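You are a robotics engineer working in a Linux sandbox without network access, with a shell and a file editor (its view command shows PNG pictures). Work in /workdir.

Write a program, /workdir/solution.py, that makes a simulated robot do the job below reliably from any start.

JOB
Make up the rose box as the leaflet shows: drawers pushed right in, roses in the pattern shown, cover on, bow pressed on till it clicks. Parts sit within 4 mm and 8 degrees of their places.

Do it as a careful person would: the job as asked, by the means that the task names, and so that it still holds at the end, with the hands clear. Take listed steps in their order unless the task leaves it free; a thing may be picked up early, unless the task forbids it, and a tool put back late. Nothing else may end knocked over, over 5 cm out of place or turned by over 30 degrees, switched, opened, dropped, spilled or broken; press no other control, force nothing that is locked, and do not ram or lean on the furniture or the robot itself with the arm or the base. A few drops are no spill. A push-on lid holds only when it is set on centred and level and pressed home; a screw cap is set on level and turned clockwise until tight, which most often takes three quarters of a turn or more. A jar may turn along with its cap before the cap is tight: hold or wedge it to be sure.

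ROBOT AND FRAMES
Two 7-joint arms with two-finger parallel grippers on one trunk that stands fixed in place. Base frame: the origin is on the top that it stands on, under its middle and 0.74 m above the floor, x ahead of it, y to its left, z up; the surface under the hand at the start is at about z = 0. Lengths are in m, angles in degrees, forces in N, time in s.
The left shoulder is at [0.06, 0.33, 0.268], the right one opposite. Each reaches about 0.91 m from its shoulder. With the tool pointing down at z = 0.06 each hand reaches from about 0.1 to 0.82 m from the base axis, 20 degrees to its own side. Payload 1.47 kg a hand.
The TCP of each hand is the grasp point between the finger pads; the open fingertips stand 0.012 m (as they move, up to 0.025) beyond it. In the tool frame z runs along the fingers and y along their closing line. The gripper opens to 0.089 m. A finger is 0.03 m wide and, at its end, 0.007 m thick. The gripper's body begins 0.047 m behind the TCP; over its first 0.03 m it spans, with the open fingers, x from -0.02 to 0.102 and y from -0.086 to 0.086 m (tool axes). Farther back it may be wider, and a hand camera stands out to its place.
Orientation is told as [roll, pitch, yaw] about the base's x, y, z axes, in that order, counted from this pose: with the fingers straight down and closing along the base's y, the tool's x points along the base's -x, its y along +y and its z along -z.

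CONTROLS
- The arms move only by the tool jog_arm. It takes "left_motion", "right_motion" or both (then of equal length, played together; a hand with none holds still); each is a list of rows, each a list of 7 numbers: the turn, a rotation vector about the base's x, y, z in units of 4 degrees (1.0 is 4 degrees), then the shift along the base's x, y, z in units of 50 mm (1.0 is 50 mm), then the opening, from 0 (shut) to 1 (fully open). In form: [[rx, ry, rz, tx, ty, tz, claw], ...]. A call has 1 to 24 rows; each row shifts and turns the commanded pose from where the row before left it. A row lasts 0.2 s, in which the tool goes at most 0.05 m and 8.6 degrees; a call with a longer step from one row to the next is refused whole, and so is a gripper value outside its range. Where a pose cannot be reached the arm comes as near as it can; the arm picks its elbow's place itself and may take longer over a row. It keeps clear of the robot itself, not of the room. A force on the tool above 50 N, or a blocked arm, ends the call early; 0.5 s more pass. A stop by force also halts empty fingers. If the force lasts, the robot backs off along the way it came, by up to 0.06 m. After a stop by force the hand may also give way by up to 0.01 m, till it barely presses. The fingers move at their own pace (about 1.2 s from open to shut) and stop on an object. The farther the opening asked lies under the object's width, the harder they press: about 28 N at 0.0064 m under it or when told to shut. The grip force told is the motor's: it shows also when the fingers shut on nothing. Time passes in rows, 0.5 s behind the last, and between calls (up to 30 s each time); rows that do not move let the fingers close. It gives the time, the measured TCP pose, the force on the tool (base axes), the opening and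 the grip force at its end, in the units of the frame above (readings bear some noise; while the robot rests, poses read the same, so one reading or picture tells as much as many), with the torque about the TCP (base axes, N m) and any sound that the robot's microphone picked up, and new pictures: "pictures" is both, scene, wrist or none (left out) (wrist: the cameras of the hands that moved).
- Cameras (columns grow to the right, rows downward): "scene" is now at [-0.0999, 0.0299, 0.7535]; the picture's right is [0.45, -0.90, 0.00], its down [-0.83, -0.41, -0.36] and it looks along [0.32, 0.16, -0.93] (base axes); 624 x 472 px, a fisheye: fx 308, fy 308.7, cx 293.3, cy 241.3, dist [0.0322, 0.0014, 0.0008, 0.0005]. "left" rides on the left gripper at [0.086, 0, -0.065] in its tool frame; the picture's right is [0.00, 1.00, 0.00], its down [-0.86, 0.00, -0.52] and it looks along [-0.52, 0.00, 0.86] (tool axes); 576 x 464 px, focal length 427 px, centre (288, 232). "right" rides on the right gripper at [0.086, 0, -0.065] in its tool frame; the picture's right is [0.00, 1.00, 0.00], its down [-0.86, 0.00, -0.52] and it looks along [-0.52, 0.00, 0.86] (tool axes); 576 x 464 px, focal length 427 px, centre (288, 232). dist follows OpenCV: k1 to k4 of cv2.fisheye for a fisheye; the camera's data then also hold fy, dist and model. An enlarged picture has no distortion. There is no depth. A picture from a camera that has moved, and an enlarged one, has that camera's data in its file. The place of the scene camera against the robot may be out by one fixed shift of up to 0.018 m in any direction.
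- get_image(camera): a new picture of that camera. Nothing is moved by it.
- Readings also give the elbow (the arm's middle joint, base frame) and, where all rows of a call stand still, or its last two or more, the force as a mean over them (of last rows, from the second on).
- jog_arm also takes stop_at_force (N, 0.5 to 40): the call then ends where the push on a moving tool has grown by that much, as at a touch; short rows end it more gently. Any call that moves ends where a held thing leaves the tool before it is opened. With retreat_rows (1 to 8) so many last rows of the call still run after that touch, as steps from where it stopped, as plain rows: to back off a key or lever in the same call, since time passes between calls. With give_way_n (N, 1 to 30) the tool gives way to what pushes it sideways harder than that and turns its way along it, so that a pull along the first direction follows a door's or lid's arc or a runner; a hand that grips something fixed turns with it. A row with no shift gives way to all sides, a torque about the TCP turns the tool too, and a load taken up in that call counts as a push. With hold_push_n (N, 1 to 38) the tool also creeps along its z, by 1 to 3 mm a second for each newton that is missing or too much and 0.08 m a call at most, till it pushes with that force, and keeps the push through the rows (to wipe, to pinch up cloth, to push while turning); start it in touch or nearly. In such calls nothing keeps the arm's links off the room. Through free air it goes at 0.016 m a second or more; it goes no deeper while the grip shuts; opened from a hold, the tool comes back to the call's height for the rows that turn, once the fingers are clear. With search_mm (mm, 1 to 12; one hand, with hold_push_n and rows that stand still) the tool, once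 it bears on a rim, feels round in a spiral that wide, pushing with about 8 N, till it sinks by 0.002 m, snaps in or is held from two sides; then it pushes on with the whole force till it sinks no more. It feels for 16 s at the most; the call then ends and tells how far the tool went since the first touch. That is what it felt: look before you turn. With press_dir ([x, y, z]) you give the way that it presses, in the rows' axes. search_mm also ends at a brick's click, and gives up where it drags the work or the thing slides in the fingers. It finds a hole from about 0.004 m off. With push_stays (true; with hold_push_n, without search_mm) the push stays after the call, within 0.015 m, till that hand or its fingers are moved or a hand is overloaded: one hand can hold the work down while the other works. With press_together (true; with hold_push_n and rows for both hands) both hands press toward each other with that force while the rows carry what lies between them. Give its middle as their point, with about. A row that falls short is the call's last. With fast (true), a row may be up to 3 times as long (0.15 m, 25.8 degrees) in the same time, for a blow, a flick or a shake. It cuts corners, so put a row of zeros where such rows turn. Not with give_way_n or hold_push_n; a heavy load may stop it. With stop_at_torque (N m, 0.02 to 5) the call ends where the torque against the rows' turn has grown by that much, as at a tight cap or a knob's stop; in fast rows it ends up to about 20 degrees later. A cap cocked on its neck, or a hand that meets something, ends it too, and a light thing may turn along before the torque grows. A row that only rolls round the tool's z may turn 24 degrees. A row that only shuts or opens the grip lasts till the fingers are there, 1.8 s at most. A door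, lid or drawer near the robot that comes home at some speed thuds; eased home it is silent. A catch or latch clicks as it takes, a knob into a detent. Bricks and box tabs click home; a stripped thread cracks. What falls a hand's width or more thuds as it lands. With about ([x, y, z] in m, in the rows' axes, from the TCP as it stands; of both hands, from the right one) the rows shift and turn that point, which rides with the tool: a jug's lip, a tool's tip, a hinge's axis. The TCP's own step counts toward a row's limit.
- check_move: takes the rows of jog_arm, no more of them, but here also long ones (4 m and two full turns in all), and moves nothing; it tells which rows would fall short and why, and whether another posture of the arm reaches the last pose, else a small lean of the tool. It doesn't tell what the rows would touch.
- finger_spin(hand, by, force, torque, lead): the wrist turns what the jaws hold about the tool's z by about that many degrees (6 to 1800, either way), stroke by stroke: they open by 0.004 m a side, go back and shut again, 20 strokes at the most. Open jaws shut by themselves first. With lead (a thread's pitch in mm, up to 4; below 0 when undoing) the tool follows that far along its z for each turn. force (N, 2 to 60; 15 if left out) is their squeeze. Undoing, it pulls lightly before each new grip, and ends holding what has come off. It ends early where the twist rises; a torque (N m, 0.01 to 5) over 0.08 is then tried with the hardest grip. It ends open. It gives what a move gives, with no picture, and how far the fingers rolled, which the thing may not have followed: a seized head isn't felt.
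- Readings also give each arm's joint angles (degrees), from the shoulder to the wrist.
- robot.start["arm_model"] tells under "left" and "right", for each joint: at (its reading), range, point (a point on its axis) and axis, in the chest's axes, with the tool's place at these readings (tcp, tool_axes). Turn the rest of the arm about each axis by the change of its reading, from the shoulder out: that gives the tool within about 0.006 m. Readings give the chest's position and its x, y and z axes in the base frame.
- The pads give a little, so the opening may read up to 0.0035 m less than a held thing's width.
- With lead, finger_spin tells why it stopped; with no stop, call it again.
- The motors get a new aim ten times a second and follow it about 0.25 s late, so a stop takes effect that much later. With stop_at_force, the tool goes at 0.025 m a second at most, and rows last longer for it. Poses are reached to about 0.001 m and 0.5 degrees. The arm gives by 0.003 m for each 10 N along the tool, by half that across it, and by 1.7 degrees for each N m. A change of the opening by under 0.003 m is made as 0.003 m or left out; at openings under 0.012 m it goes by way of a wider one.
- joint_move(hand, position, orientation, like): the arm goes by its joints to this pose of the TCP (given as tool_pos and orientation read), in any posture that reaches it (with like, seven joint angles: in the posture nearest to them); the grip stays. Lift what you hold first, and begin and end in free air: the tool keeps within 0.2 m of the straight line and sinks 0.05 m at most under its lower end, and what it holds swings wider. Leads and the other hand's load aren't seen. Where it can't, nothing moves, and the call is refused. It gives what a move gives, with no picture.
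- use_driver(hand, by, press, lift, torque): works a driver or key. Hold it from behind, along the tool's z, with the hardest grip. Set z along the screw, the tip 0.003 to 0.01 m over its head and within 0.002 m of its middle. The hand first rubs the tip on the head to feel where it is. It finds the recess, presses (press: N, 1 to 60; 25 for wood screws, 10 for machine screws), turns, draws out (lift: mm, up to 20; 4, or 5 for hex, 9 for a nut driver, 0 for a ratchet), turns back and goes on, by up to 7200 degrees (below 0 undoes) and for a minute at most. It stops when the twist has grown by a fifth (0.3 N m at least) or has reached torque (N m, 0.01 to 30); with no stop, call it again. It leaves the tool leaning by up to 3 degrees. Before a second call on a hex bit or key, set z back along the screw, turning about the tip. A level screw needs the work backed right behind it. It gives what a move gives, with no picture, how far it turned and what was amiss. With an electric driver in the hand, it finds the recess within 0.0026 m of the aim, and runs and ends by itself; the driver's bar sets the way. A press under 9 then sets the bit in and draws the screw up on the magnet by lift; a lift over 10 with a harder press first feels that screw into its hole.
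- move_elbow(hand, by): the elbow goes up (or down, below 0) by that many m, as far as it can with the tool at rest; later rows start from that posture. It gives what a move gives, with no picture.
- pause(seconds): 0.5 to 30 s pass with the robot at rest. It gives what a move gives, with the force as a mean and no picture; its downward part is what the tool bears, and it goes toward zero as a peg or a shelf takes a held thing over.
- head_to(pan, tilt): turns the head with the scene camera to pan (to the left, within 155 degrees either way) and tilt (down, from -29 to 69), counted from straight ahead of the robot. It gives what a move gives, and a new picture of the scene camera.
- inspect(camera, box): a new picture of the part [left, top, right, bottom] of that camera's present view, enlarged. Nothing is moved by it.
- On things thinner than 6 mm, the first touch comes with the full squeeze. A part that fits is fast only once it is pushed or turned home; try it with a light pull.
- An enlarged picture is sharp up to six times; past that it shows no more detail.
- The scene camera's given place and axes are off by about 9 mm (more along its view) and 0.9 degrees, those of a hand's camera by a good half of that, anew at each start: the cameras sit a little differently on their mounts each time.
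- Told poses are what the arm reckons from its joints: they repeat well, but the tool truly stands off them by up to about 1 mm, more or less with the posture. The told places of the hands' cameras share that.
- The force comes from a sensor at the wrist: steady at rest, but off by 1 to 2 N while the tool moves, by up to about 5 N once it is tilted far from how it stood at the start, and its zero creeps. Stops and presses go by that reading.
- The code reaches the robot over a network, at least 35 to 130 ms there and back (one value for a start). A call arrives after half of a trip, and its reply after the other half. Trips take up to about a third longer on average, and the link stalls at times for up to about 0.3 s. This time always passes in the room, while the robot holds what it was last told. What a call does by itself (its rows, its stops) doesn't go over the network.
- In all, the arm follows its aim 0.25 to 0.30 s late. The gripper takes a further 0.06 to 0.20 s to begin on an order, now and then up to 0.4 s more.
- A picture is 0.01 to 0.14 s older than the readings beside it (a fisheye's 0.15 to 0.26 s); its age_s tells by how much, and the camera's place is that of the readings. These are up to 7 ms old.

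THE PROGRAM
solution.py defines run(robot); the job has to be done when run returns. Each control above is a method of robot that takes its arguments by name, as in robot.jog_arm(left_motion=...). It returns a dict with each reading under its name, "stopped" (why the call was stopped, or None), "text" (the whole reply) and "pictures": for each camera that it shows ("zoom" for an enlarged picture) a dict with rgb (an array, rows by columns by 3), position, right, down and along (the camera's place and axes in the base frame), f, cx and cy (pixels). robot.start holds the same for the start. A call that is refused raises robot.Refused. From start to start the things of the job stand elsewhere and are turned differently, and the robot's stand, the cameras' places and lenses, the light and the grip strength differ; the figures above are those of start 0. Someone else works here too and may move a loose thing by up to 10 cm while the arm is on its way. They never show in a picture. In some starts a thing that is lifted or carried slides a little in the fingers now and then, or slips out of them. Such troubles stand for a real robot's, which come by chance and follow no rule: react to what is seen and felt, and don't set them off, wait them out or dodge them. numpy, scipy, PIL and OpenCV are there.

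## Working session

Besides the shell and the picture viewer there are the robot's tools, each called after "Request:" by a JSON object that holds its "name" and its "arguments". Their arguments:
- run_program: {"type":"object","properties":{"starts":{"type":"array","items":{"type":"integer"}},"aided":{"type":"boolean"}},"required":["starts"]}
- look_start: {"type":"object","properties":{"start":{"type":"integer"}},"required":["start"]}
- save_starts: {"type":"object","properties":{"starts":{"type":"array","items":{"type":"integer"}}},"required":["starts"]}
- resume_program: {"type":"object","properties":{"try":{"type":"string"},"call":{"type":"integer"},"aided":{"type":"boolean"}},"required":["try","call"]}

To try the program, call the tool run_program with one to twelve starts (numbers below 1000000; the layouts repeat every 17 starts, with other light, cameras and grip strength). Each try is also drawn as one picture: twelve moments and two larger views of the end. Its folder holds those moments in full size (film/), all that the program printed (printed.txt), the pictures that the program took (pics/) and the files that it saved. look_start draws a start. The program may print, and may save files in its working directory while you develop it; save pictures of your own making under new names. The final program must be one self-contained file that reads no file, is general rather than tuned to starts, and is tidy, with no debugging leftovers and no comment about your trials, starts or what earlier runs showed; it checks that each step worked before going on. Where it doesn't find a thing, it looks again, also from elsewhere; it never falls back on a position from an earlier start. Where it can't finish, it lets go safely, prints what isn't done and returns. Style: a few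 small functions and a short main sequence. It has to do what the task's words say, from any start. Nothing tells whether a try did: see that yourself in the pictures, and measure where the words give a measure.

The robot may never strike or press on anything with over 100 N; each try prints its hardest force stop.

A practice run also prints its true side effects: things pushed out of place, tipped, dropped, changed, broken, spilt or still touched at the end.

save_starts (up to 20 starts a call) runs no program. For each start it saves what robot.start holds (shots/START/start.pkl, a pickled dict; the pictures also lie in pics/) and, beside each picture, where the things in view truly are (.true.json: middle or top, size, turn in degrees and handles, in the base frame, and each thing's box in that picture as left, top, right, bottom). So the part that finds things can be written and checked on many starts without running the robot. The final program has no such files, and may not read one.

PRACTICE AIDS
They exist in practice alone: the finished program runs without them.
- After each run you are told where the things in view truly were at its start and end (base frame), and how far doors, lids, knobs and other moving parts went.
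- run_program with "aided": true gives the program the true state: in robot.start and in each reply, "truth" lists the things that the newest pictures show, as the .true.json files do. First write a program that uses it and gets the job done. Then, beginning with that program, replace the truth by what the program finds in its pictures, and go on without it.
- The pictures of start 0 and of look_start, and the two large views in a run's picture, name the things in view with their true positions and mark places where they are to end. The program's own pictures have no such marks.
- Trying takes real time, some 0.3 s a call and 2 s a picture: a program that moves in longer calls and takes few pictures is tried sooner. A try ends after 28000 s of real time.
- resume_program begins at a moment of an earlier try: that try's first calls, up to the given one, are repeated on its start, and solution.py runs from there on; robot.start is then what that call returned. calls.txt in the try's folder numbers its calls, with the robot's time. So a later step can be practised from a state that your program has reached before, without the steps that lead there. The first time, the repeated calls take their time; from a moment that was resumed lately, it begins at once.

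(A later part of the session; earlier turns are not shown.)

Request:
{"name": "run_program", "arguments": {"starts": [127,144,161,92,109,108,107,116], "aided": true}}

```text
start 127: the program ran to its end; ended at 889 s after 524 calls; force stops 0; side effects: none; picture: runs/048_start127/film.png
truly, at the start (base frame, m): rose box middle [0.278, 0.308, 0.037], turned 7.0 degrees; soap drawer middle [0.419, 0.111, 0.015], turned 175.0 degrees; soap drawer middle [0.498, 0.082, 0.015], turned -180.0 degrees; soap rose middle [0.493, 0.61, 0.031], turned 123.0 degrees; soap rose middle [0.422, 0.553, 0.038], turned -90.0 degrees; soap rose middle [0.422, 0.318, 0.016], turned 118.0 degrees; soap rose middle [0.364, 0.611, 0.038], turned -90.0 degrees; soap rose middle [0.364, 0.553, 0.038], turned -90.0 degrees; soap rose middle [0.364, 0.495, 0.038], turned -90.0 degrees; soap rose middle [0.281, 0.714, 0.031], turned 172.0 degrees; soap rose middle [0.306, 0.553, 0.038], turned -90.0 degrees; soap rose middle [0.306, 0.495, 0.038], turned -90.0 degrees; soap rose middle [0.133, 0.64, 0.031], turned -32.0 degrees; soap rose middle [0.248, 0.553, 0.038], turned -90.0 degrees; soap rose middle [0.12, 0.492, 0.031], turned -107.0 degrees; clear cover middle [0.242, 0.103, 0.037], turned -5.0 degrees
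truly, at the end (base frame, m): rose box middle [0.276, 0.311, 0.037], turned 6.0 degrees; soap drawer middle [0.33, 0.28, 0.019], turned 6.0 degrees; soap drawer middle [0.231, 0.269, 0.019], turned 6.0 degrees; soap rose middle [0.197, 0.353, 0.078], turned -29.0 degrees; soap rose middle [0.306, 0.264, 0.078], turned -84.0 degrees; soap rose middle [0.296, 0.363, 0.078], turned 93.0 degrees; soap rose middle [0.256, 0.259, 0.078], turned -174.0 degrees; soap rose middle [0.202, 0.304, 0.078], turned -99.0 degrees; soap rose middle [0.207, 0.254, 0.078], turned -99.0 degrees; soap rose middle [0.301, 0.314, 0.078], turned 87.0 degrees; soap rose middle [0.246, 0.358, 0.078], turned -69.0 degrees; soap rose middle [0.356, 0.27, 0.078], turned -120.0 degrees; soap rose middle [0.346, 0.369, 0.078], turned 18.0 degrees; soap rose middle [0.351, 0.319, 0.078], turned -115.0 degrees; soap rose middle [0.251, 0.309, 0.078], turned 176.0 degrees; clear cover middle [0.275, 0.311, 0.103], turned -174.0 degrees
Looking again: the left hand has lost hold of the drawer.
Looking again: the left hand has lost hold of the cover.
The rose box is made up.
[524] END real 1117s cpu 277s

start 144: the program ran to its end; ended at 720 s after 426 calls; force stops 0; side effects: none; picture: runs/048_start144/film.png
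truly, at the start (base frame, m): rose box middle [0.278, 0.307, 0.037], turned 7.0 degrees; soap drawer middle [0.419, 0.111, 0.015], turned 175.0 degrees; soap drawer middle [0.498, 0.081, 0.015], turned -180.0 degrees; soap rose middle [0.493, 0.61, 0.031], turned 123.0 degrees; soap rose middle [0.422, 0.553, 0.038], turned -90.0 degrees; soap rose middle [0.422, 0.318, 0.016], turned 118.0 degrees; soap rose middle [0.364, 0.611, 0.038], turned -90.0 degrees; soap rose middle [0.364, 0.553, 0.038], turned -90.0 degrees; soap rose middle [0.281, 0.713, 0.031], turned 172.0 degrees; soap rose middle [0.306, 0.553, 0.038], turned -90.0 degrees; soap rose middle [0.306, 0.495, 0.038], turned -90.0 degrees; soap rose middle [0.134, 0.64, 0.031], turned -32.0 degrees; soap rose middle [0.248, 0.553, 0.038], turned -90.0 degrees; soap rose middle [0.12, 0.491, 0.031], turned -107.0 degrees; clear cover middle [0.242, 0.102, 0.037], turned -5.0 degrees; dotted bow middle [0.467, 0.305, 0.015], turned 161.0 degrees
truly, at the end (base frame, m): rose box middle [0.284, 0.31, 0.037], turned 6.0 degrees; soap drawer middle [0.337, 0.277, 0.019], turned 6.0 degrees; soap drawer middle [0.239, 0.268, 0.019], turned 6.0 degrees; soap rose middle [0.204, 0.352, 0.078], turned 54.0 degrees; soap rose middle [0.314, 0.262, 0.078], turned -69.0 degrees; soap rose middle [0.304, 0.362, 0.078], turned 75.0 degrees; soap rose middle [0.264, 0.258, 0.078], turned -175.0 degrees; soap rose middle [0.209, 0.302, 0.078], turned -115.0 degrees; soap rose middle [0.214, 0.252, 0.078], turned -106.0 degrees; soap rose middle [0.309, 0.312, 0.078], turned -169.0 degrees; soap rose middle [0.254, 0.356, 0.078], turned -114.0 degrees; soap rose middle [0.364, 0.267, 0.078], turned -114.0 degrees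; soap rose middle [0.353, 0.366, 0.078], turned 19.0 degrees; soap rose middle [0.358, 0.317, 0.078], turned -129.0 degrees; soap rose middle [0.26, 0.307, 0.078], turned 174.0 degrees; clear cover middle [0.285, 0.309, 0.103], turned 6.0 degrees
The rose box is made up.
[426] END real 844s cpu 130s

start 161: the program ran to its end; ended at 1124 s after 647 calls; force stops 0; side effects: none; picture: runs/048_start161/film.png
truly, at the start (base frame, m): rose box middle [0.278, 0.308, 0.037], turned 7.0 degrees; soap drawer middle [0.419, 0.111, 0.015], turned 175.0 degrees; soap drawer middle [0.498, 0.082, 0.015], turned -180.0 degrees; soap rose middle [0.493, 0.61, 0.031], turned 123.0 degrees; soap rose middle [0.422, 0.553, 0.038], turned -90.0 degrees; soap rose middle [0.422, 0.318, 0.016], turned 118.0 degrees; soap rose middle [0.364, 0.611, 0.038], turned -90.0 degrees; soap rose middle [0.364, 0.553, 0.038], turned -90.0 degrees; soap rose middle [0.364, 0.495, 0.038], turned -90.0 degrees; soap rose middle [0.306, 0.553, 0.038], turned -90.0 degrees; clear cover middle [0.242, 0.103, 0.037], turned -5.0 degrees; dotted bow middle [0.467, 0.305, 0.015], turned 161.0 degrees; header card middle [0.468, -0.115, 0.069], turned -90.0 degrees; leaflet middle [0.65, 0.352, 0.133], turned -90.0 degrees; rose carrier middle [0.335, 0.553, 0.017], turned -90.0 degrees; rose tester bottle middle [0.361, -0.046, 0.037], turned -90.0 degrees
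truly, at the end (base frame, m): rose box middle [0.274, 0.312, 0.037], turned 6.0 degrees; soap drawer middle [0.327, 0.28, 0.019], turned 6.0 degrees; soap drawer middle [0.227, 0.27, 0.019], turned 6.0 degrees; soap rose middle [0.194, 0.354, 0.078], turned 56.0 degrees; soap rose middle [0.304, 0.266, 0.078], turned -83.0 degrees; soap rose middle [0.294, 0.364, 0.078], turned 148.0 degrees; soap rose middle [0.253, 0.26, 0.078], turned -23.0 degrees; soap rose middle [0.199, 0.304, 0.078], turned -114.0 degrees; soap rose middle [0.204, 0.254, 0.078], turned -113.0 degrees; soap rose middle [0.298, 0.315, 0.078], turned 107.0 degrees; soap rose middle [0.243, 0.359, 0.078], turned -113.0 degrees; soap rose middle [0.353, 0.27, 0.078], turned -110.0 degrees; soap rose middle [0.343, 0.37, 0.078], turned 4.0 degrees; soap rose middle [0.348, 0.32, 0.078], turned -113.0 degrees; soap rose middle [0.249, 0.31, 0.078], turned 173.0 degrees; clear cover middle [0.275, 0.312, 0.103], turned 6.0 degrees
Looking again: there is no room to put the cover down.
Looking again: the left hand has lost hold of the drawer.
Looking again: the left hand has lost hold of the drawer.
Looking again: the left hand has lost hold of the drawer.
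Looking again: a rose does not go into its hole.
The rose box is made up.
[647] END real 1377s cpu 253s

start 92: the program ran to its end; ended at 1011 s after 651 calls; force stops 0; side effects: none; picture: runs/048_start92/film.png
truly, at the start (base frame, m): rose box middle [0.296, 0.344, 0.037], turned 11.0 degrees; soap drawer middle [0.486, 0.244, 0.015], turned 170.0 degrees; soap drawer middle [0.426, 0.084, 0.015], turned -174.0 degrees; soap rose middle [0.422, 0.611, 0.038], turned -90.0 degrees; soap rose middle [0.422, 0.553, 0.038], turned -90.0 degrees; soap rose middle [0.422, 0.495, 0.038], turned -90.0 degrees; soap rose middle [0.417, 0.69, 0.031], turned 8.0 degrees; soap rose middle [0.364, 0.553, 0.038], turned -90.0 degrees; soap rose middle [0.306, 0.611, 0.038], turned -90.0 degrees; soap rose middle [0.306, 0.553, 0.038], turned -90.0 degrees; soap rose middle [0.306, 0.495, 0.038], turned -90.0 degrees; soap rose middle [0.272, 0.693, 0.031], turned 118.0 degrees; soap rose middle [0.087, 0.515, 0.031], turned -1.0 degrees; clear cover middle [0.225, 0.108, 0.037], turned -9.0 degrees; dotted bow middle [0.475, 0.384, 0.015], turned -105.0 degrees; rose tester bottle middle [0.361, -0.046, 0.037], turned -90.0 degrees
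truly, at the end (base frame, m): rose box middle [0.283, 0.356, 0.037], turned 6.0 degrees; soap drawer middle [0.337, 0.325, 0.019], turned 6.0 degrees; soap drawer middle [0.238, 0.313, 0.019], turned 7.0 degrees; soap rose middle [0.264, 0.304, 0.078], turned -98.0 degrees; soap rose middle [0.314, 0.31, 0.078], turned -157.0 degrees; soap rose middle [0.214, 0.299, 0.078], turned 141.0 degrees; soap rose middle [0.204, 0.398, 0.078], turned -39.0 degrees; soap rose middle [0.209, 0.348, 0.078], turned -129.0 degrees; soap rose middle [0.362, 0.315, 0.079], turned -69.0 degrees; soap rose middle [0.309, 0.359, 0.078], turned -128.0 degrees; soap rose middle [0.357, 0.364, 0.079], turned -99.0 degrees; soap rose middle [0.259, 0.353, 0.078], turned -129.0 degrees; soap rose middle [0.351, 0.414, 0.079], turned 62.0 degrees; soap rose middle [0.253, 0.403, 0.078], turned -68.0 degrees; soap rose middle [0.303, 0.408, 0.078], turned 21.0 degrees; clear cover middle [0.272, 0.354, 0.107], turned -174.0 degrees
Looking again: the cover does not go down.
Looking again: the cover does not go down.
Looking again: the cover does not go down.
Looking again: the left hand has lost hold of the cover.
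Looking again: the box is not where it was.
Looking again: the box is not where it was.
Looking again: the box is not where it was.
Looking again: the box is not where it was.
Looking again: the box is not where it was.
Looking again: the box is not where it was.
Looking again: the box is not where it was.
Looking again: the box is not where it was.
Not done: cover, bow.
[651] END real 1291s cpu 91s

start 109: the program ran to its end; ended at 688 s after 432 calls; force stops 0; side effects: none; picture: runs/048_start109/film.png
truly, at the start (base frame, m): rose box middle [0.296, 0.344, 0.037], turned 11.0 degrees; soap drawer middle [0.486, 0.244, 0.015], turned 170.0 degrees; soap drawer middle [0.426, 0.085, 0.015], turned -174.0 degrees; soap rose middle [0.422, 0.611, 0.038], turned -90.0 degrees; soap rose middle [0.422, 0.553, 0.038], turned -90.0 degrees; soap rose middle [0.422, 0.495, 0.038], turned -90.0 degrees; soap rose middle [0.417, 0.691, 0.031], turned 8.0 degrees; soap rose middle [0.364, 0.553, 0.038], turned -90.0 degrees; soap rose middle [0.364, 0.495, 0.038], turned -90.0 degrees; soap rose middle [0.306, 0.611, 0.038], turned -90.0 degrees; soap rose middle [0.306, 0.553, 0.038], turned -90.0 degrees; soap rose middle [0.306, 0.495, 0.038], turned -90.0 degrees; soap rose middle [0.271, 0.693, 0.031], turned 118.0 degrees; soap rose middle [0.087, 0.515, 0.031], turned -1.0 degrees; clear cover middle [0.225, 0.108, 0.037], turned -9.0 degrees; dotted bow middle [0.475, 0.384, 0.015], turned -105.0 degrees
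truly, at the end (base frame, m): rose box middle [0.297, 0.351, 0.037], turned 9.0 degrees; soap drawer middle [0.352, 0.322, 0.019], turned 9.0 degrees; soap drawer middle [0.253, 0.306, 0.019], turned 9.0 degrees; soap rose middle [0.281, 0.298, 0.078], turned -93.0 degrees; soap rose middle [0.33, 0.306, 0.078], turned -80.0 degrees; soap rose middle [0.231, 0.289, 0.078], turned 143.0 degrees; soap rose middle [0.215, 0.388, 0.078], turned -27.0 degrees; soap rose middle [0.223, 0.339, 0.078], turned -171.0 degrees; soap rose middle [0.379, 0.314, 0.078], turned -75.0 degrees; soap rose middle [0.321, 0.355, 0.078], turned -128.0 degrees; soap rose middle [0.371, 0.363, 0.078], turned -95.0 degrees; soap rose middle [0.272, 0.347, 0.078], turned -127.0 degrees; soap rose middle [0.363, 0.412, 0.078], turned 65.0 degrees; soap rose middle [0.264, 0.396, 0.078], turned -69.0 degrees; soap rose middle [0.313, 0.404, 0.078], turned 20.0 degrees; clear cover middle [0.297, 0.351, 0.103], turned 9.0 degrees
Looking again: the fingers missed a bow.
The rose box is made up.
[432] END real 736s cpu 65s

start 108: the program ran to its end; ended at 835 s after 494 calls; force stops 0; side effects: none; picture: runs/048_start108/film.png
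truly, at the start (base frame, m): rose box middle [0.256, -0.053, 0.037], turned -93.0 degrees; soap drawer middle [0.43, -0.129, 0.015], turned -170.0 degrees; soap drawer middle [0.606, -0.296, 0.015], turned 141.0 degrees; soap rose middle [0.529, 0.236, 0.034], turned 149.0 degrees; soap rose middle [0.436, 0.163, 0.038], turned -87.0 degrees; soap rose middle [0.439, 0.105, 0.038], turned -87.0 degrees; soap rose middle [0.482, 0.311, 0.031], turned -17.0 degrees; soap rose middle [0.378, 0.16, 0.038], turned -87.0 degrees; soap rose middle [0.381, 0.102, 0.038], turned -87.0 degrees; soap rose middle [0.308, 0.4, 0.016], turned 3.0 degrees; soap rose middle [0.32, 0.158, 0.038], turned -87.0 degrees; soap rose middle [0.323, 0.1, 0.038], turned -87.0 degrees; soap rose middle [0.117, 0.226, 0.031], turned 178.0 degrees; soap rose middle [0.262, 0.155, 0.038], turned -87.0 degrees; soap rose middle [0.265, 0.097, 0.038], turned -87.0 degrees; clear cover middle [0.291, -0.309, 0.037], turned -1.0 degrees
truly, at the end (base frame, m): rose box middle [0.261, -0.063, 0.037], turned -96.0 degrees; soap drawer middle [0.229, -0.01, 0.019], turned -96.0 degrees; soap drawer middle [0.219, -0.109, 0.019], turned -96.0 degrees; soap rose middle [0.214, -0.033, 0.078], turned 99.0 degrees; soap rose middle [0.209, -0.083, 0.078], turned -84.0 degrees; soap rose middle [0.204, -0.133, 0.078], turned -123.0 degrees; soap rose middle [0.259, -0.088, 0.078], turned -81.0 degrees; soap rose middle [0.254, -0.138, 0.078], turned -94.0 degrees; soap rose middle [0.219, 0.017, 0.078], turned -107.0 degrees; soap rose middle [0.318, 0.006, 0.078], turned -48.0 degrees; soap rose middle [0.269, 0.011, 0.078], turned -93.0 degrees; soap rose middle [0.263, -0.038, 0.078], turned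 -96.0 degrees; soap rose middle [0.304, -0.143, 0.078], turned -97.0 degrees; soap rose middle [0.313, -0.043, 0.078], turned -108.0 degrees; soap rose middle [0.309, -0.093, 0.078], turned -80.0 degrees; clear cover middle [0.26, -0.063, 0.103], turned 84.0 degrees
Looking again: the fingers met something above a red rose.
The rose box is made up.
[494] END real 924s cpu 131s

start 107: the program ran to its end; ended at 807 s after 491 calls; force stops 0; side effects: none; picture: runs/048_start107/film.png
truly, at the start (base frame, m): rose box middle [0.28, 0.318, 0.037], turned -92.0 degrees; soap drawer middle [0.416, 0.139, 0.015], turned 176.0 degrees; soap drawer middle [0.557, 0.074, 0.015], turned -163.0 degrees; soap rose middle [0.497, 0.609, 0.031], turned 95.0 degrees; soap rose middle [0.408, 0.562, 0.038], turned -89.0 degrees; soap rose middle [0.409, 0.504, 0.038], turned -89.0 degrees; soap rose middle [0.283, 0.692, 0.031], turned -22.0 degrees; soap rose middle [0.35, 0.561, 0.038], turned -89.0 degrees; soap rose middle [0.35, 0.475, 0.038], turned -73.0 degrees; soap rose middle [0.291, 0.618, 0.038], turned -89.0 degrees; soap rose middle [0.292, 0.56, 0.038], turned -89.0 degrees; soap rose middle [0.293, 0.502, 0.038], turned -89.0 degrees; soap rose middle [0.077, 0.597, 0.031], turned 57.0 degrees; soap rose middle [0.234, 0.559, 0.038], turned -89.0 degrees; soap rose middle [0.15, 0.477, 0.031], turned 2.0 degrees; clear cover middle [0.25, 0.086, 0.037], turned 1.0 degrees
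truly, at the end (base frame, m): rose box middle [0.29, 0.317, 0.037], turned -88.0 degrees; soap drawer middle [0.249, 0.365, 0.019], turned -87.0 degrees; soap drawer middle [0.254, 0.266, 0.019], turned -88.0 degrees; soap rose middle [0.342, 0.244, 0.078], turned 93.0 degrees; soap rose middle [0.241, 0.29, 0.078], turned -132.0 degrees; soap rose middle [0.237, 0.39, 0.078], turned -32.0 degrees; soap rose middle [0.291, 0.292, 0.078], turned -14.0 degrees; soap rose middle [0.286, 0.392, 0.078], turned -148.0 degrees; soap rose middle [0.289, 0.342, 0.078], turned -64.0 degrees; soap rose middle [0.239, 0.34, 0.078], turned -88.0 degrees; soap rose middle [0.339, 0.344, 0.078], turned -104.0 degrees; soap rose middle [0.243, 0.24, 0.078], turned -133.0 degrees; soap rose middle [0.336, 0.394, 0.078], turned 58.0 degrees; soap rose middle [0.293, 0.242, 0.078], turned -132.0 degrees; soap rose middle [0.341, 0.294, 0.078], turned 12.0 degrees; clear cover middle [0.29, 0.317, 0.103], turned 93.0 degrees
Looking again: the left hand has lost hold of the bow.
The rose box is made up.
[491] END real 862s cpu 84s

start 116: the program ran to its end; ended at 708 s after 454 calls; force stops 0; side effects: none; picture: runs/048_start116/film.png
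truly, at the start (base frame, m): rose box middle [0.248, -0.077, 0.037], turned -98.0 degrees; soap drawer middle [0.414, -0.141, 0.015], turned 11.0 degrees; soap drawer middle [0.516, -0.28, 0.015], turned -176.0 degrees; soap rose middle [0.495, 0.214, 0.038], turned -90.0 degrees; soap rose middle [0.495, 0.156, 0.038], turned -90.0 degrees; soap rose middle [0.495, 0.098, 0.038], turned -90.0 degrees; soap rose middle [0.392, 0.296, 0.031], turned 30.0 degrees; soap rose middle [0.437, 0.156, 0.038], turned -90.0 degrees; soap rose middle [0.437, 0.098, 0.038], turned -90.0 degrees; soap rose middle [0.313, 0.329, 0.031], turned -42.0 degrees; soap rose middle [0.379, 0.156, 0.038], turned -90.0 degrees; soap rose middle [0.379, 0.098, 0.038], turned -90.0 degrees; soap rose middle [0.072, 0.231, 0.031], turned 94.0 degrees; soap rose middle [0.321, 0.156, 0.038], turned -90.0 degrees; soap rose middle [0.189, 0.145, 0.031], turned 116.0 degrees; clear cover middle [0.323, -0.317, 0.037], turned 1.0 degrees
truly, at the end (base frame, m): rose box middle [0.252, -0.084, 0.037], turned -99.0 degrees; soap drawer middle [0.222, -0.029, 0.019], turned -99.0 degrees; soap drawer middle [0.208, -0.127, 0.019], turned -99.0 degrees; soap rose middle [0.207, -0.051, 0.078], turned -115.0 degrees; soap rose middle [0.199, -0.1, 0.078], turned -99.0 degrees; soap rose middle [0.191, -0.15, 0.078], turned -129.0 degrees; soap rose middle [0.29, -0.165, 0.078], turned 82.0 degrees; soap rose middle [0.241, -0.157, 0.078], turned -99.0 degrees; soap rose middle [0.213, -0.002, 0.078], turned -100.0 degrees; soap rose middle [0.248, -0.108, 0.078], turned 4.0 degrees; soap rose middle [0.263, -0.009, 0.078], turned -86.0 degrees; soap rose middle [0.256, -0.059, 0.078], turned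 -106.0 degrees; soap rose middle [0.313, -0.016, 0.078], turned 159.0 degrees; soap rose middle [0.305, -0.066, 0.078], turned -84.0 degrees; soap rose middle [0.298, -0.116, 0.078], turned 121.0 degrees; clear cover middle [0.253, -0.084, 0.103], turned 81.0 degrees
Looking again: the fingers met something above a purple rose.
The rose box is made up.
[454] END real 735s cpu 51s
```

```bash
cd /workdir/dev && grep -n "fetch \[14\]" ../runs/048_start92/log.txt | head -2; awk '/fetch \[14\]/{f=1} f' ../runs/048_start92/log.txt | cut -c1-210 | head -120
```

```text
105:[357 594s] == fetch [14] real 586 cpu 61
[357 594s] == fetch [14] real 586 cpu 61
[357 594s] drawers at [0.3, 0.4]
[357 594s] plan cover(0.590,0.090,0.000 y0 s0.00)<0.0,0.0 -3.0> left 14 2.0 180
[364 608s] hover cover(0.590,0.089,0.000 y4 s0.66)<0.3,-0.6 0.6> [-0.0006 -0.0015  0.    ] 0.83
[372 622s] check_box 0.0059 0.44 0.44
[372 622s] cover in hand cover(0.311,0.354,0.209 y-179 s0.02)<-0.4,0.6 8.2> cover(0.311,0.353,0.209 y-169 s0.66)<0.2,0.0 18.2> true [-0.1  0.  44.7] t1 dyaw -18.2
[375 628s] nest (0.003, 0.014, 1) [0.0026 0.0039 0.0182]
[377 630s] nest (0.003, 0.002, 1) [0.0027 0.0038 0.0299]
[379 632s] nest (-0.004, 0.002, 1) [-0.0025 -0.004   0.029 ]
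[381 634s] nest (-0.003, 0.003, 0) [-0.0049 -0.0078  0.0352]
[383 639s] nest (-0.003, -0.005, 0) [-0.0005 -0.0021  0.0105]
[386 642s] cover top 0.1281
[390 647s] nest (0.003, 0.014, 1) [ 0.0001 -0.0007 -0.0005]
[391 649s] nest (0.003, 0.002, 1) [0.0005 0.0002 0.0014]
[392 650s] nest (-0.004, 0.002, 1) [ 0.0002  0.0006 -0.0003]
[393 651s] nest (-0.003, 0.003, 0) [0.0009 0.0026 0.0059]
[395 654s] nest (-0.003, -0.005, 0) [0.001  0.0025 0.0132]
[398 657s] cover top 0.1283
[402 662s] nest (0.003, 0.014, 1) [ 0.0003 -0.0004  0.    ]
[403 664s] nest (0.003, 0.002, 1) [-0.0001  0.0005  0.001 ]
[404 665s] nest (-0.004, 0.002, 1) [-0.0006  0.0002  0.0001]
[405 666s] nest (-0.003, 0.003, 0) [-0.0022  0.0017  0.0059]
[407 669s] nest (-0.003, -0.005, 0) [-0.0023  0.0017  0.0137]
[410 672s] cover top 0.1283
[413 676s] TROUBLE the cover does not go down | put_cover:1941 < fit:2160 < fetch:2186
[425 694s] surveyed walls [0.71, 0.85, 2.0] missing {} real 779s
[425 694s] == restore_room real 779 cpu 68
[425 694s] drawers at [0.4, -0.3]
[429 704s] check_box 0.004 0.29 0.29
[429 704s] cover in hand cover(0.276,0.355,0.208 y2 s0.08)<3.5,1.9 -3.0> cover(0.276,0.355,0.209 y10 s0.66)<2.9,2.5 5.0> true [ 3.5 -0.1 45.9] t0 dyaw -5.0
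[431 709s] nest (0.003, 0.014, 1) [0.0009 0.0008 0.0001]
[432 711s] nest (0.003, 0.002, 1) [-0.0003  0.0007  0.001 ]
[433 712s] nest (-0.004, 0.002, 1) [-0.0002 -0.0007 -0.0006]
[434 713s] nest (-0.003, 0.003, 0) [0.0009 0.0013 0.0045]
[436 716s] nest (-0.003, -0.005, 0) [0.0017 0.0019 0.0112]
[439 719s] cover top 0.1279
[443 725s] nest (0.003, 0.014, 1) [-0.0004  0.0005 -0.0006]
[444 726s] nest (0.003, 0.002, 1) [ 0.0001 -0.0007  0.0013]
[445 727s] nest (-0.004, 0.002, 1) [-0.0007  0.0003 -0.0009]
[446 728s] nest (-0.003, 0.003, 0) [-0.0022 -0.0037  0.0058]
[448 731s] nest (-0.003, -0.005, 0) [-0.0019 -0.0037  0.0137]
[451 735s] cover top 0.1278
[455 740s] nest (0.003, 0.014, 1) [ 0.0003  0.0003 -0.0002]
[456 741s] nest (0.003, 0.002, 1) [0.0001 0.0001 0.0002]
[457 742s] nest (-0.004, 0.002, 1) [ 0.     -0.0001  0.0001]
[458 743s] nest (-0.003, 0.003, 0) [0.0006 0.0001 0.0014]
[460 746s] nest (-0.003, -0.005, 0) [0.0004 0.0001 0.0093]
[463 749s] cover top 0.125
[466 753s] TROUBLE the cover does not go down | put_cover:1941 < fit:2160 < <genexpr>:2206 < complete:2206
[478 771s] surveyed walls [0.71, 0.85, 2.0] missing {} real 927s
[478 771s] == restore_room real 927 cpu 74
[478 771s] drawers at [-0.6, -0.3]
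[482 780s] check_box 0.0041 0.34 0.34
[482 780s] cover in hand cover(0.308,0.357,0.203 y-171 s0.07)<-8.5,-5.1 3.9> cover(0.308,0.357,0.209 y-171 s0.08)<-9.1,-4.7 4.4> true [ 8.8 -0.2 46.3] t4 dyaw -4.4
[484 785s] nest (0.003, 0.014, 1) [ 0.0003  0.0003 -0.0002]
[485 786s] nest (0.003, 0.002, 1) [-0.0006  0.0003  0.    ]
[486 787s] nest (-0.004, 0.002, 1) [ 0.0002 -0.0001  0.0001]
[487 789s] nest (-0.003, 0.003, 0) [-0.0004 -0.0008  0.002 ]
[489 791s] nest (-0.003, -0.005, 0) [-0.0007 -0.0012  0.0098]
[492 795s] cover top 0.1286
[496 800s] nest (0.003, 0.014, 1) [-0.0006 -0.0002 -0.0006]
[497 802s] nest (0.003, 0.002, 1) [-0.0003 -0.0003  0.006 ]
[498 803s] nest (-0.004, 0.002, 1) [0.0008 0.0003 0.0006]
[500 805s] nest (-0.003, 0.003, 0) [0.0027 0.0038 0.0077]
[502 807s] nest (-0.003, -0.005, 0) [0.0032 0.004  0.0157]
[505 811s] cover top 0.1288
[509 816s] nest (0.003, 0.014, 1) [ 0.0003 -0.0005  0.0001]
[510 817s] nest (0.003, 0.002, 1) [ 0.0002  0.0006 -0.    ]
[511 819s] nest (-0.004, 0.002, 1) [ 0.0002 -0.0003  0.0005]
[512 820s] nest (-0.003, 0.003, 0) [-0.0012  0.0008  0.0041]
[514 822s] nest (-0.003, -0.005, 0) [-0.0019  0.0011  0.0112]
[517 826s] cover top 0.1246
[520 830s] TROUBLE the cover does not go down | put_cover:1941 < fit:2160 < <genexpr>:2206 < complete:2206
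[532 848s] surveyed walls [0.71, 0.85, 2.0] missing {} real 1076s
[532 848s] == restore_room real 1076 cpu 79
[532 848s] drawers at [-0.6, -0.8]
[536 856s] check_box 0.0038 0.29 0.29
[536 856s] cover in hand cover(0.279,0.358,0.202 y7 s0.08)<14.7,5.8 0.6> cover(0.278,0.358,0.208 y7 s0.07)<14.1,6.4 1.1> true [14.5  0.6 45.6] t2 dyaw -1.1
[538 861s] nest (0.003, 0.014, 1) [0.     0.0001 0.0009]
[539 863s] nest (0.003, 0.002, 1) [ 0.0003  0.0001 -0.0002]
[540 864s] nest (-0.004, 0.002, 1) [0.0001 0.0001 0.0006]
[541 865s] nest (-0.003, 0.003, 0) [0.0018 0.0022 0.0039]
[543 868s] nest (-0.003, -0.005, 0) [0.0022 0.0014 0.0079]
[546 873s] cover top 0.1282
[550 878s] nest (0.003, 0.014, 1) [-0.0001  0.0006  0.0001]
[551 880s] nest (0.003, 0.002, 1) [ 0.0006 -0.0008  0.0034]
[552 881s] nest (-0.004, 0.002, 1) [-0.0013  0.0004  0.0009]
[554 883s] nest (-0.003, 0.003, 0) [-0.0025 -0.0026  0.0077]
[556 886s] nest (-0.003, -0.005, 0) [-0.0026 -0.0032  0.0156]
[559 890s] cover top 0.1282
[563 894s] nest (0.003, 0.014, 1) [-0.0001 -0.0007 -0.0008]
[564 896s] nest (0.003, 0.002, 1) [-0.0003  0.0006  0.0002]
[565 897s] nest (-0.004, 0.002, 1) [ 0.0004 -0.0003  0.0003]
[566 898s] nest (-0.003, 0.003, 0) [ 0.0023 -0.0011  0.0048]
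[567 900s] TROUBLE the left hand has lost hold of the cover | call:872 < jog:890 < feel:919 < nest_cover:1911
[578 913s] TROUBLE the box is not where it was | track_box:1264 < look_at_box:1277 < locate_box:1255 < survey:1407
[588 925s] TROUBLE the box is not where it was | track_box:1264 < look_at_box:1277 < locate_box:1255 < survey:1407
[598 938s] TROUBLE the box is not where it was | track_box:1264 < look_at_box:1277 < locate_box:1255 < survey:1407
[608 951s] TROUBLE the box is not where it was | track_box:1264 < look_at_box:1277 < locate_box:1255 < survey:1407
[618 966s] TROUBLE the box is not where it was | track_box:1264 < look_at_box:1277 < locate_box:1255 < survey:1407
[628 980s] TROUBLE the box is not where it was | track_box:1264 < look_at_box:1277 < locate_box:1255 < survey:1407
[638 994s] TROUBLE the box is not where it was | track_box:1264 < look_at_box:1277 < locate_box:1255 < survey:1407
[648 1007s] TROUBLE the box is not where it was | track_box:1264 < look_at_box:1277 < locate_box:1255 < survey:1407
[651 1011s] END real 1291s cpu 91s
```

View /workdir/runs/048_start92/film.png

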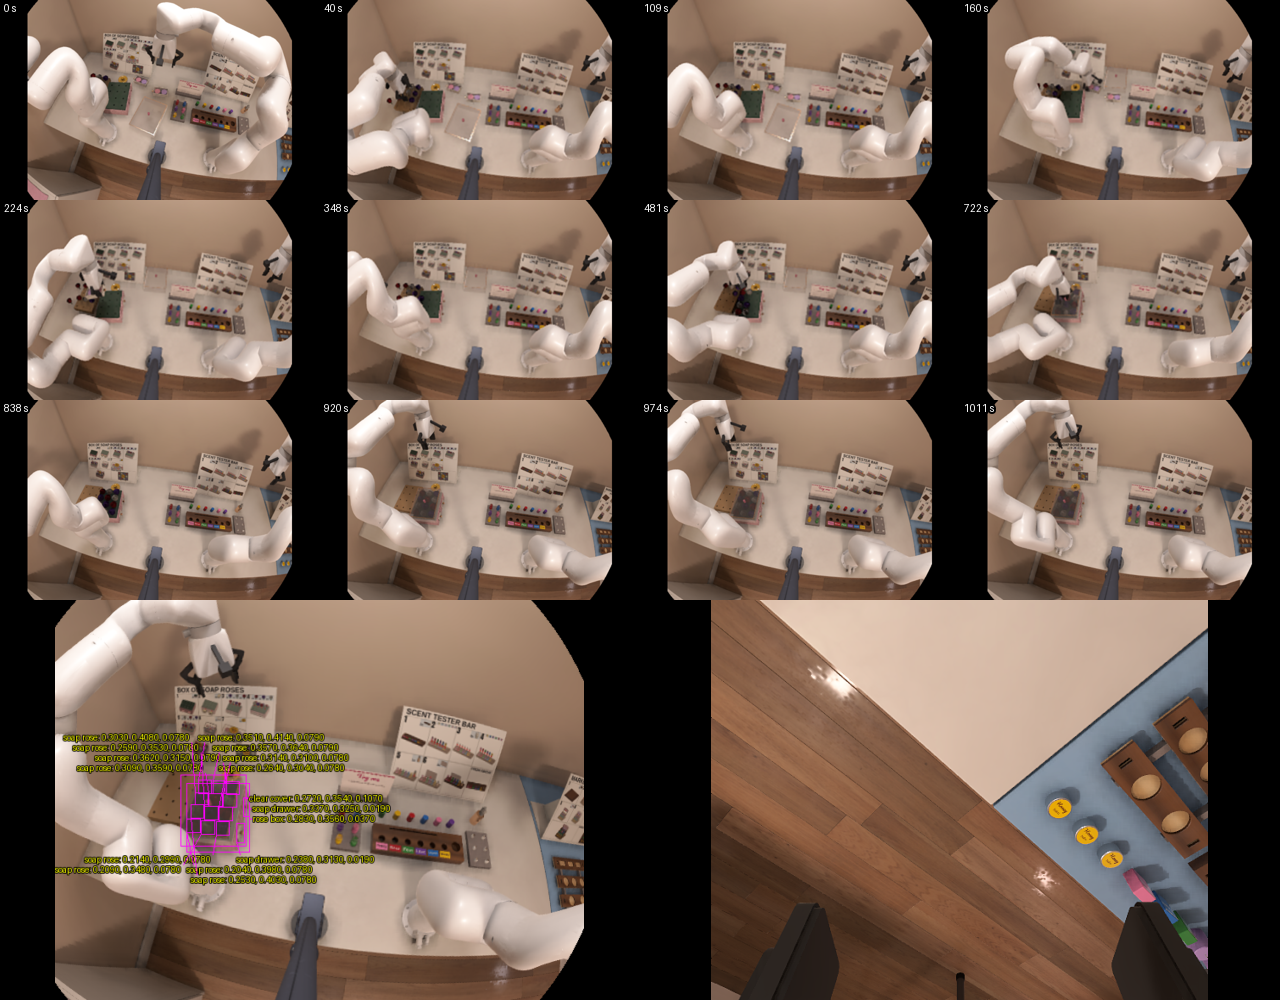

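```bash
cd /workdir/dev && sed -n 80,312p ../src/16_things.py
```

```text
        return (points - self.pos) @ self.axes

    def turned(self, angle):
        return replace(self, axes=turn("Z", angle) @ self.axes)

    def moved(self, shift):
        return replace(self, pos=self.pos + shift)

    def carried(self, pos, axes):
        """The thing, given in the axes of a pose, in the base frame."""
        return replace(self, pos=pos + axes @ self.pos, axes=axes @ self.axes)

    def seen_from(self, pos, axes):
        """The thing in the axes of a pose."""
        return self.carried(-pos @ axes, axes.T)

    def seat(self, number):
        """The part that belongs in one of the box's seats, as it sits there."""
        return Thing(SEATS[number][0], self.place(SEATS[number][1]), self.axes)

    def contents(self):
        return [self.seat(number) for number in self.filled]

    def open_seats(self, seats):
        return [number for number in seats if number not in self.filled]

    def parts(self):
        if COVER in self.filled:
            return Thing("veiled box", self.pos, self.axes).parts() + self.seat(COVER).parts()
        heads = [(None, part.parts()[-1][1]) for part in self.contents() if part.is_rose]
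        planted = self.is_rose and self.tilt < 1 and self.pos[2] > 0.05  # its stem is in a hole
        return [(channel, self.place(points)) for channel, points in SHAPES[self.kind][int(planted):]] + heads

    def channels(self):
        return {channel for channel, _ in self.parts() if channel}

    def solids(self):
        if self.kind == "leaflet":
            return [Block(self.place(SHEET @ [0.148, 0, 0]), (0.152, 0.21, 0.003), self.axes @ SHEET)]
        berth = 0.007 if self.is_rose and self.pos[2] < 0.05 else 0  # a loose rose topples or rolls at a touch
        own = [Block(self.place(middle), half, self.axes, radius + berth) for middle, half, radius in BODIES[self.kind]]
        return own + [solid for part in self.contents() for solid in part.solids()[:1 if part.is_rose else 2]]

    def balls(self):
        """The thing itself as balls, kept off the level it stands on."""
        if self.is_rose:
            return placed(np.array([[0, 0, 0, HEAD_RADIUS - 0.003], [0, 0, -0.035, 0.003]]), self.pos, self.axes)
        (_, half, radius), *others = BODIES[self.kind]
        plan = lattice(np.add(half[:2], radius) - 0.008, 0.025)
        levels = [np.c_[plan + z * UP, np.full(len(plan), 0.008)] for z in np.arange(0.016, max(half[2], 0.02), 0.027)]
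        return placed(np.vstack(levels + [[*middle, radius] for middle, _, radius in others if middle[2]]),
                      self.pos, self.axes)


# ---------------------------------------------------------------- finding things in pictures

def edges(image):
    """Positive just inside the bright parts of an image, negative just outside."""
    return -cv2.Laplacian(cv2.GaussianBlur(image, (0, 0), 1.5), cv2.CV_32F)


def draw(view, thing, z, count, step):
    """How a thing would look on a level grid round it, for each of its channels."""
    images = {channel: np.zeros((2 * (2 * count + 1),) * 2, np.uint8) for channel in thing.channels()}
    toward = view.eye - thing.pos
    for channel, points in sorted(thing.parts(), key=lambda part: (part[0] is None, part[1].mean(0) @ toward)):
        cells = 2 * ((view.onto(points, z) - thing.pos)[:, 1::-1] / step + count) + 0.5
        hull = cv2.convexHull(np.round(16 * cells).astype(np.int32))
        for name, image in images.items():
            cv2.fillConvexPoly(image, hull, 255 * (name == channel), cv2.LINE_8, 4)
    return {name: cv2.resize(image / np.float32(255), None, fx=0.5, fy=0.5, interpolation=cv2.INTER_AREA)
            for name, image in images.items()}


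def search(views, guesses, reach, step, count=1):
    """Slides the guesses for a thing over the views by up to reach, and gives the best matches.

    The guesses share their x and y. A match scores 1 if all its outline is there.
    """
    first = guesses[0]
    points = np.concatenate([points for guess in guesses for _, points in guess.parts()])
    z, span = points[:, 2].mean(), int(reach / step) + 1
    size = int(max(abs(view.onto(points, z) - first.pos)[:, :2].max() for view in views) / step) + 6
    grid = square(at_height(first.pos, z), span + size, step)
    seen = [cv2.erode(view.sample("seen", grid), np.ones((5, 5))) for view in views]
    maps = [{name: edges(view.sample(name, grid)) * mask for name in first.channels()}
            for view, mask in zip(views, seen)]
    scores, weights = np.zeros((len(guesses), 2 * span + 1, 2 * span + 1), np.float32), np.zeros(len(guesses))
    for (i, guess), (view, shown) in product(enumerate(guesses), zip(views, maps)):
        for name, image in draw(view, guess, z, size, step).items():
            scores[i] += cv2.matchTemplate(shown[name], image, cv2.TM_CCORR)
            weights[i] += (edges(image) * image).sum()
    shifts = square(np.zeros(3), span, step)
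    odds = np.array([0.85 if 100 < guess.tilt < 170 or guess.tilt > 10 and guess.pos[2] > 0.04 else 1
                     for guess in guesses])  # a rose seldom rests on its rim, or lies on top of something
    scores *= (odds / np.sqrt(weights * weights.mean()))[:, None, None].astype(np.float32)
    best, matches = scores.max(0), []
    for _ in range(count):
        row, column = np.array(np.unravel_index(best[1:-1, 1:-1].argmax(), (2 * span - 1,) * 2)) + 1
        i = scores[:, row, column].argmax()
        between = [np.clip((high - low) / max(2 * (2 * middle - low - high), 1e-6), -0.5, 0.5) for low, middle, high in
                   (scores[i, row - 1:row + 2, column], scores[i, row, column - 1:column + 2])]
        matches.append(replace(guesses[i].moved(shifts[row, column] + step * np.r_[between, 0]),
                               score=float(scores[i, row, column] * np.sqrt(weights.mean() / weights[i]))))
        best[norm(shifts - shifts[row, column]) < 0.03] = -1
    return matches


def find(view, thing, reach, yaws, count=1):
    """The best matches for a thing, at any of the yaws and anywhere within reach."""
    return search([view], [thing.turned(yaw) for yaw in yaws], reach, 0.003, count)


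def refine(views, thing, reach=0.025):
    """A thing's place and yaw, from a guess that is within a few degrees."""
    spread = np.arange(-6, 7) * {"bow": 0, "peg": 0, "drawer": 3}.get(thing.kind, 1)
    rough = search(views, [thing.turned(angle) for angle in np.unique(spread)], reach, 0.002)[0]
    fine = search(views, [rough.turned(angle) for angle in np.unique(spread / 5)], 0.004, 0.0008)[0]
    return replace(fine, score=rough.score)


def rose_poses(colour, place, floor, step=20):
    """A rose that stands at a place, with its stem in the floor if that is raised, and tipped ones."""
    ways = range(0, 360, 10 if floor > RACK_Z else step)  # on the foam, only its stem shows that a rose lies
    return [Thing(colour, at_height(place, max(floor - STEM, 0) + HEAD_TO_TIP))] + [
        Thing(colour, at_height(place, floor + 0.019), turn("ZY", way, tilt))
        for tilt, way in [*product((80, 135), ways), (180, 0)]]


def refine_rose(views, rose, floor):
    """A rose's colour, place and tilt, from a guess at its place; floor(place) is the height under it."""
    lies = int(rose.tilt > 10 and rose.pos[2] > FOAM_Z)  # on the foam it would seem to stand if its stem were hidden
    rose = search(views, rose_poses(rose.kind, rose.pos, floor(rose.pos))[lies:], 0.028, 0.002)[0]
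    red, purple, green = (np.mean([view.sample(name, square(rose.pos, 8, 0.002)) for view in views])
                          for name in ("red", "purple", "green"))
    colour = "white" if max(red, purple) < 0.15 * (1 - green) else "red" if red > purple else "purple"
    rough = search(views, rose_poses(colour, rose.pos, floor(rose.pos))[lies:], 0.015, 0.002)[0]
    nods = [0] if rough.tilt < 1 else [0, 11] if rough.tilt < 100 else range(-24, 25, 12)
    turns = [0] if rough.tilt < 1 else np.arange(-3, 4) * (4 if rough.tilt < 170 else 26)
    guesses = [replace(rough, axes=turn("Z", angle) @ rough.axes @ turn("Y", nod))
               for angle, nod in product(turns, nods)]
    return replace(search(views, guesses, 0.005, 0.0013)[0], score=rough.score)


def find_holes(view, box):
    """The holes of the foam that show empty, as {number: place}."""
    found = {}
    for number, hole in enumerate(box.place(HOLES)):
        grid = square(hole - 0.0015 * UP, 44, 0.0005)
        light = view.sample("light", grid)
        foam = view.sample("foam", grid) * view.sample("seen", grid) > 0.5
        if foam.mean() < 0.25:
            continue
        labels, count = ndimage.label(light < 0.55 * np.median(light[foam]))
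        for blob in (labels == label for label in range(1, count + 1)):
            if not 130 < blob.sum() < 480:
                continue
            middle = grid[blob].mean(0)
            away = norm(grid - middle)
            ring = (away > 0.0065) & (away < 0.008)
            if norm(middle - hole) < 0.014 and away[blob].max() < 0.0068 and foam[ring].mean() > 0.7:
                found[number] = middle
    return found


def fit_to_holes(box, holes):
    """The box moved onto its holes as found; they set its yaw too where they lie far enough apart."""
    model, found = box.place(HOLES[list(holes)]), np.array(list(holes.values()))
    a, b = (points[:, 0] - points[:, 0].mean() + 1j * (points[:, 1] - points[:, 1].mean()) for points in (model, found))
    box = box.turned(np.angle((b * a.conj()).sum(), deg=True) if abs(a).max() > 0.04 else 0)
    return box.moved(at_height((found - box.place(HOLES[list(holes)])).mean(0), 0))


def fit_mount(camera, misses, extras=0):
    """Sets a camera's mount, and gives some extra unknowns, so that misses(extras) in pixels are least."""
    def errors(x):
        camera.mount = x[:7]
        return np.r_[np.ravel(misses(x[7:])), 0.4 * x[:7] / np.repeat([0.01, 0.005, 0.006], [3, 3, 1])]

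    x = optimize.least_squares(errors, np.r_[camera.mount, np.zeros(extras)], loss="soft_l1", x_scale=0.01).x
    camera.mount = x[:7]
    return x[7:]


def calibrate(camera, sightings, box):
    """Makes a hand camera's sightings (view, hole numbers, pixels) of the box agree; gives the box."""
    def posed(x):
        return box.moved(at_height(x, 0)).turned(np.degrees(x[2]))

    def misses(x):
        holes = posed(x).place(HOLES - 0.0015 * UP)
        return np.concatenate([view.pixels(holes[numbers]) - pixels for view, numbers, pixels in sightings])

    return posed(fit_mount(camera, misses, 3))


def align(view, things):
    """Makes the scene camera show things at the places where the hands' cameras have found them."""
    pairs = [(thing, search([view], [thing], 0.035, 0.002)[0]) for thing in things]
    pairs = [(thing.pos, view.pixels(match.pos)) for thing, match in pairs if match.score > 0.3]
    fit_mount(view.camera, lambda _: [view.pixels(place) - pixel for place, pixel in pairs])


def slot_evidence(view, box):
    """Above 0 if the box's front shows dark slots, below 0 if it shows a plain wall, else 0."""
    def light(x, half):
        along = np.linspace(x - half, x + half, 9)
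        patch = box.place([[[u, -BOX_HALF[1], z] for u in along] for z in (0.026, 0.03, 0.033)])
        return np.median(view.sample("light", patch)) if view.sample("seen", patch).mean() > 0.7 else np.nan

    if unit(view.eye - box.place([0, -BOX_HALF[1], 0.03])) @ -box.axes[:, 1] < 0.24:
        return 0.0
    return float(np.nan_to_num(0.82 - np.mean([light(x, 0.022) for x in SLOTS_X]) / light(0, 0.014)).clip(-0.3, 0.3))


def find_stem_tip(view, rose):
    """The end of a held rose's stem, a stem's length from the head and near where it should be; None if unseen."""
    ahead = rose.place([0, 0, -0.034])
    ray = unit(ahead - view.eye)
    along = unit(np.cross(np.cross(ray, -rose.axes[:, 2]), ray))
    cells = square(np.zeros(3), 70, 0.0004)
    grid = ahead + cells[..., :1] * along + cells[..., 1:2] * np.cross(ray, along)
    green = cv2.morphologyEx(np.uint8(view.sample("green", grid) > 0.4), cv2.MORPH_OPEN, np.ones((4, 4)))
    labels, count = ndimage.label(cv2.morphologyEx(green, cv2.MORPH_CLOSE, np.ones((7, 7))))
    sizes = np.bincount(labels[:, 45:96].ravel(), minlength=count + 1)[1:]
    if not count or sizes.max() < 60:
        return None
    stem = grid[labels == sizes.argmax() + 1]
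    lengths = stem @ along
    ray = unit(stem[lengths > lengths.max() - 0.003].mean(0) - view.eye)
    points = view.eye + np.arange(0.08, 0.2, 0.0002)[:, None] * ray
    misses = ((norm(points - rose.pos) - HEAD_TO_TIP + 0.0005) / 0.0015) ** 2
    return points[(misses + (norm(points - rose.place([0, 0, -HEAD_TO_TIP])) / 0.005) ** 2).argmin()]
```

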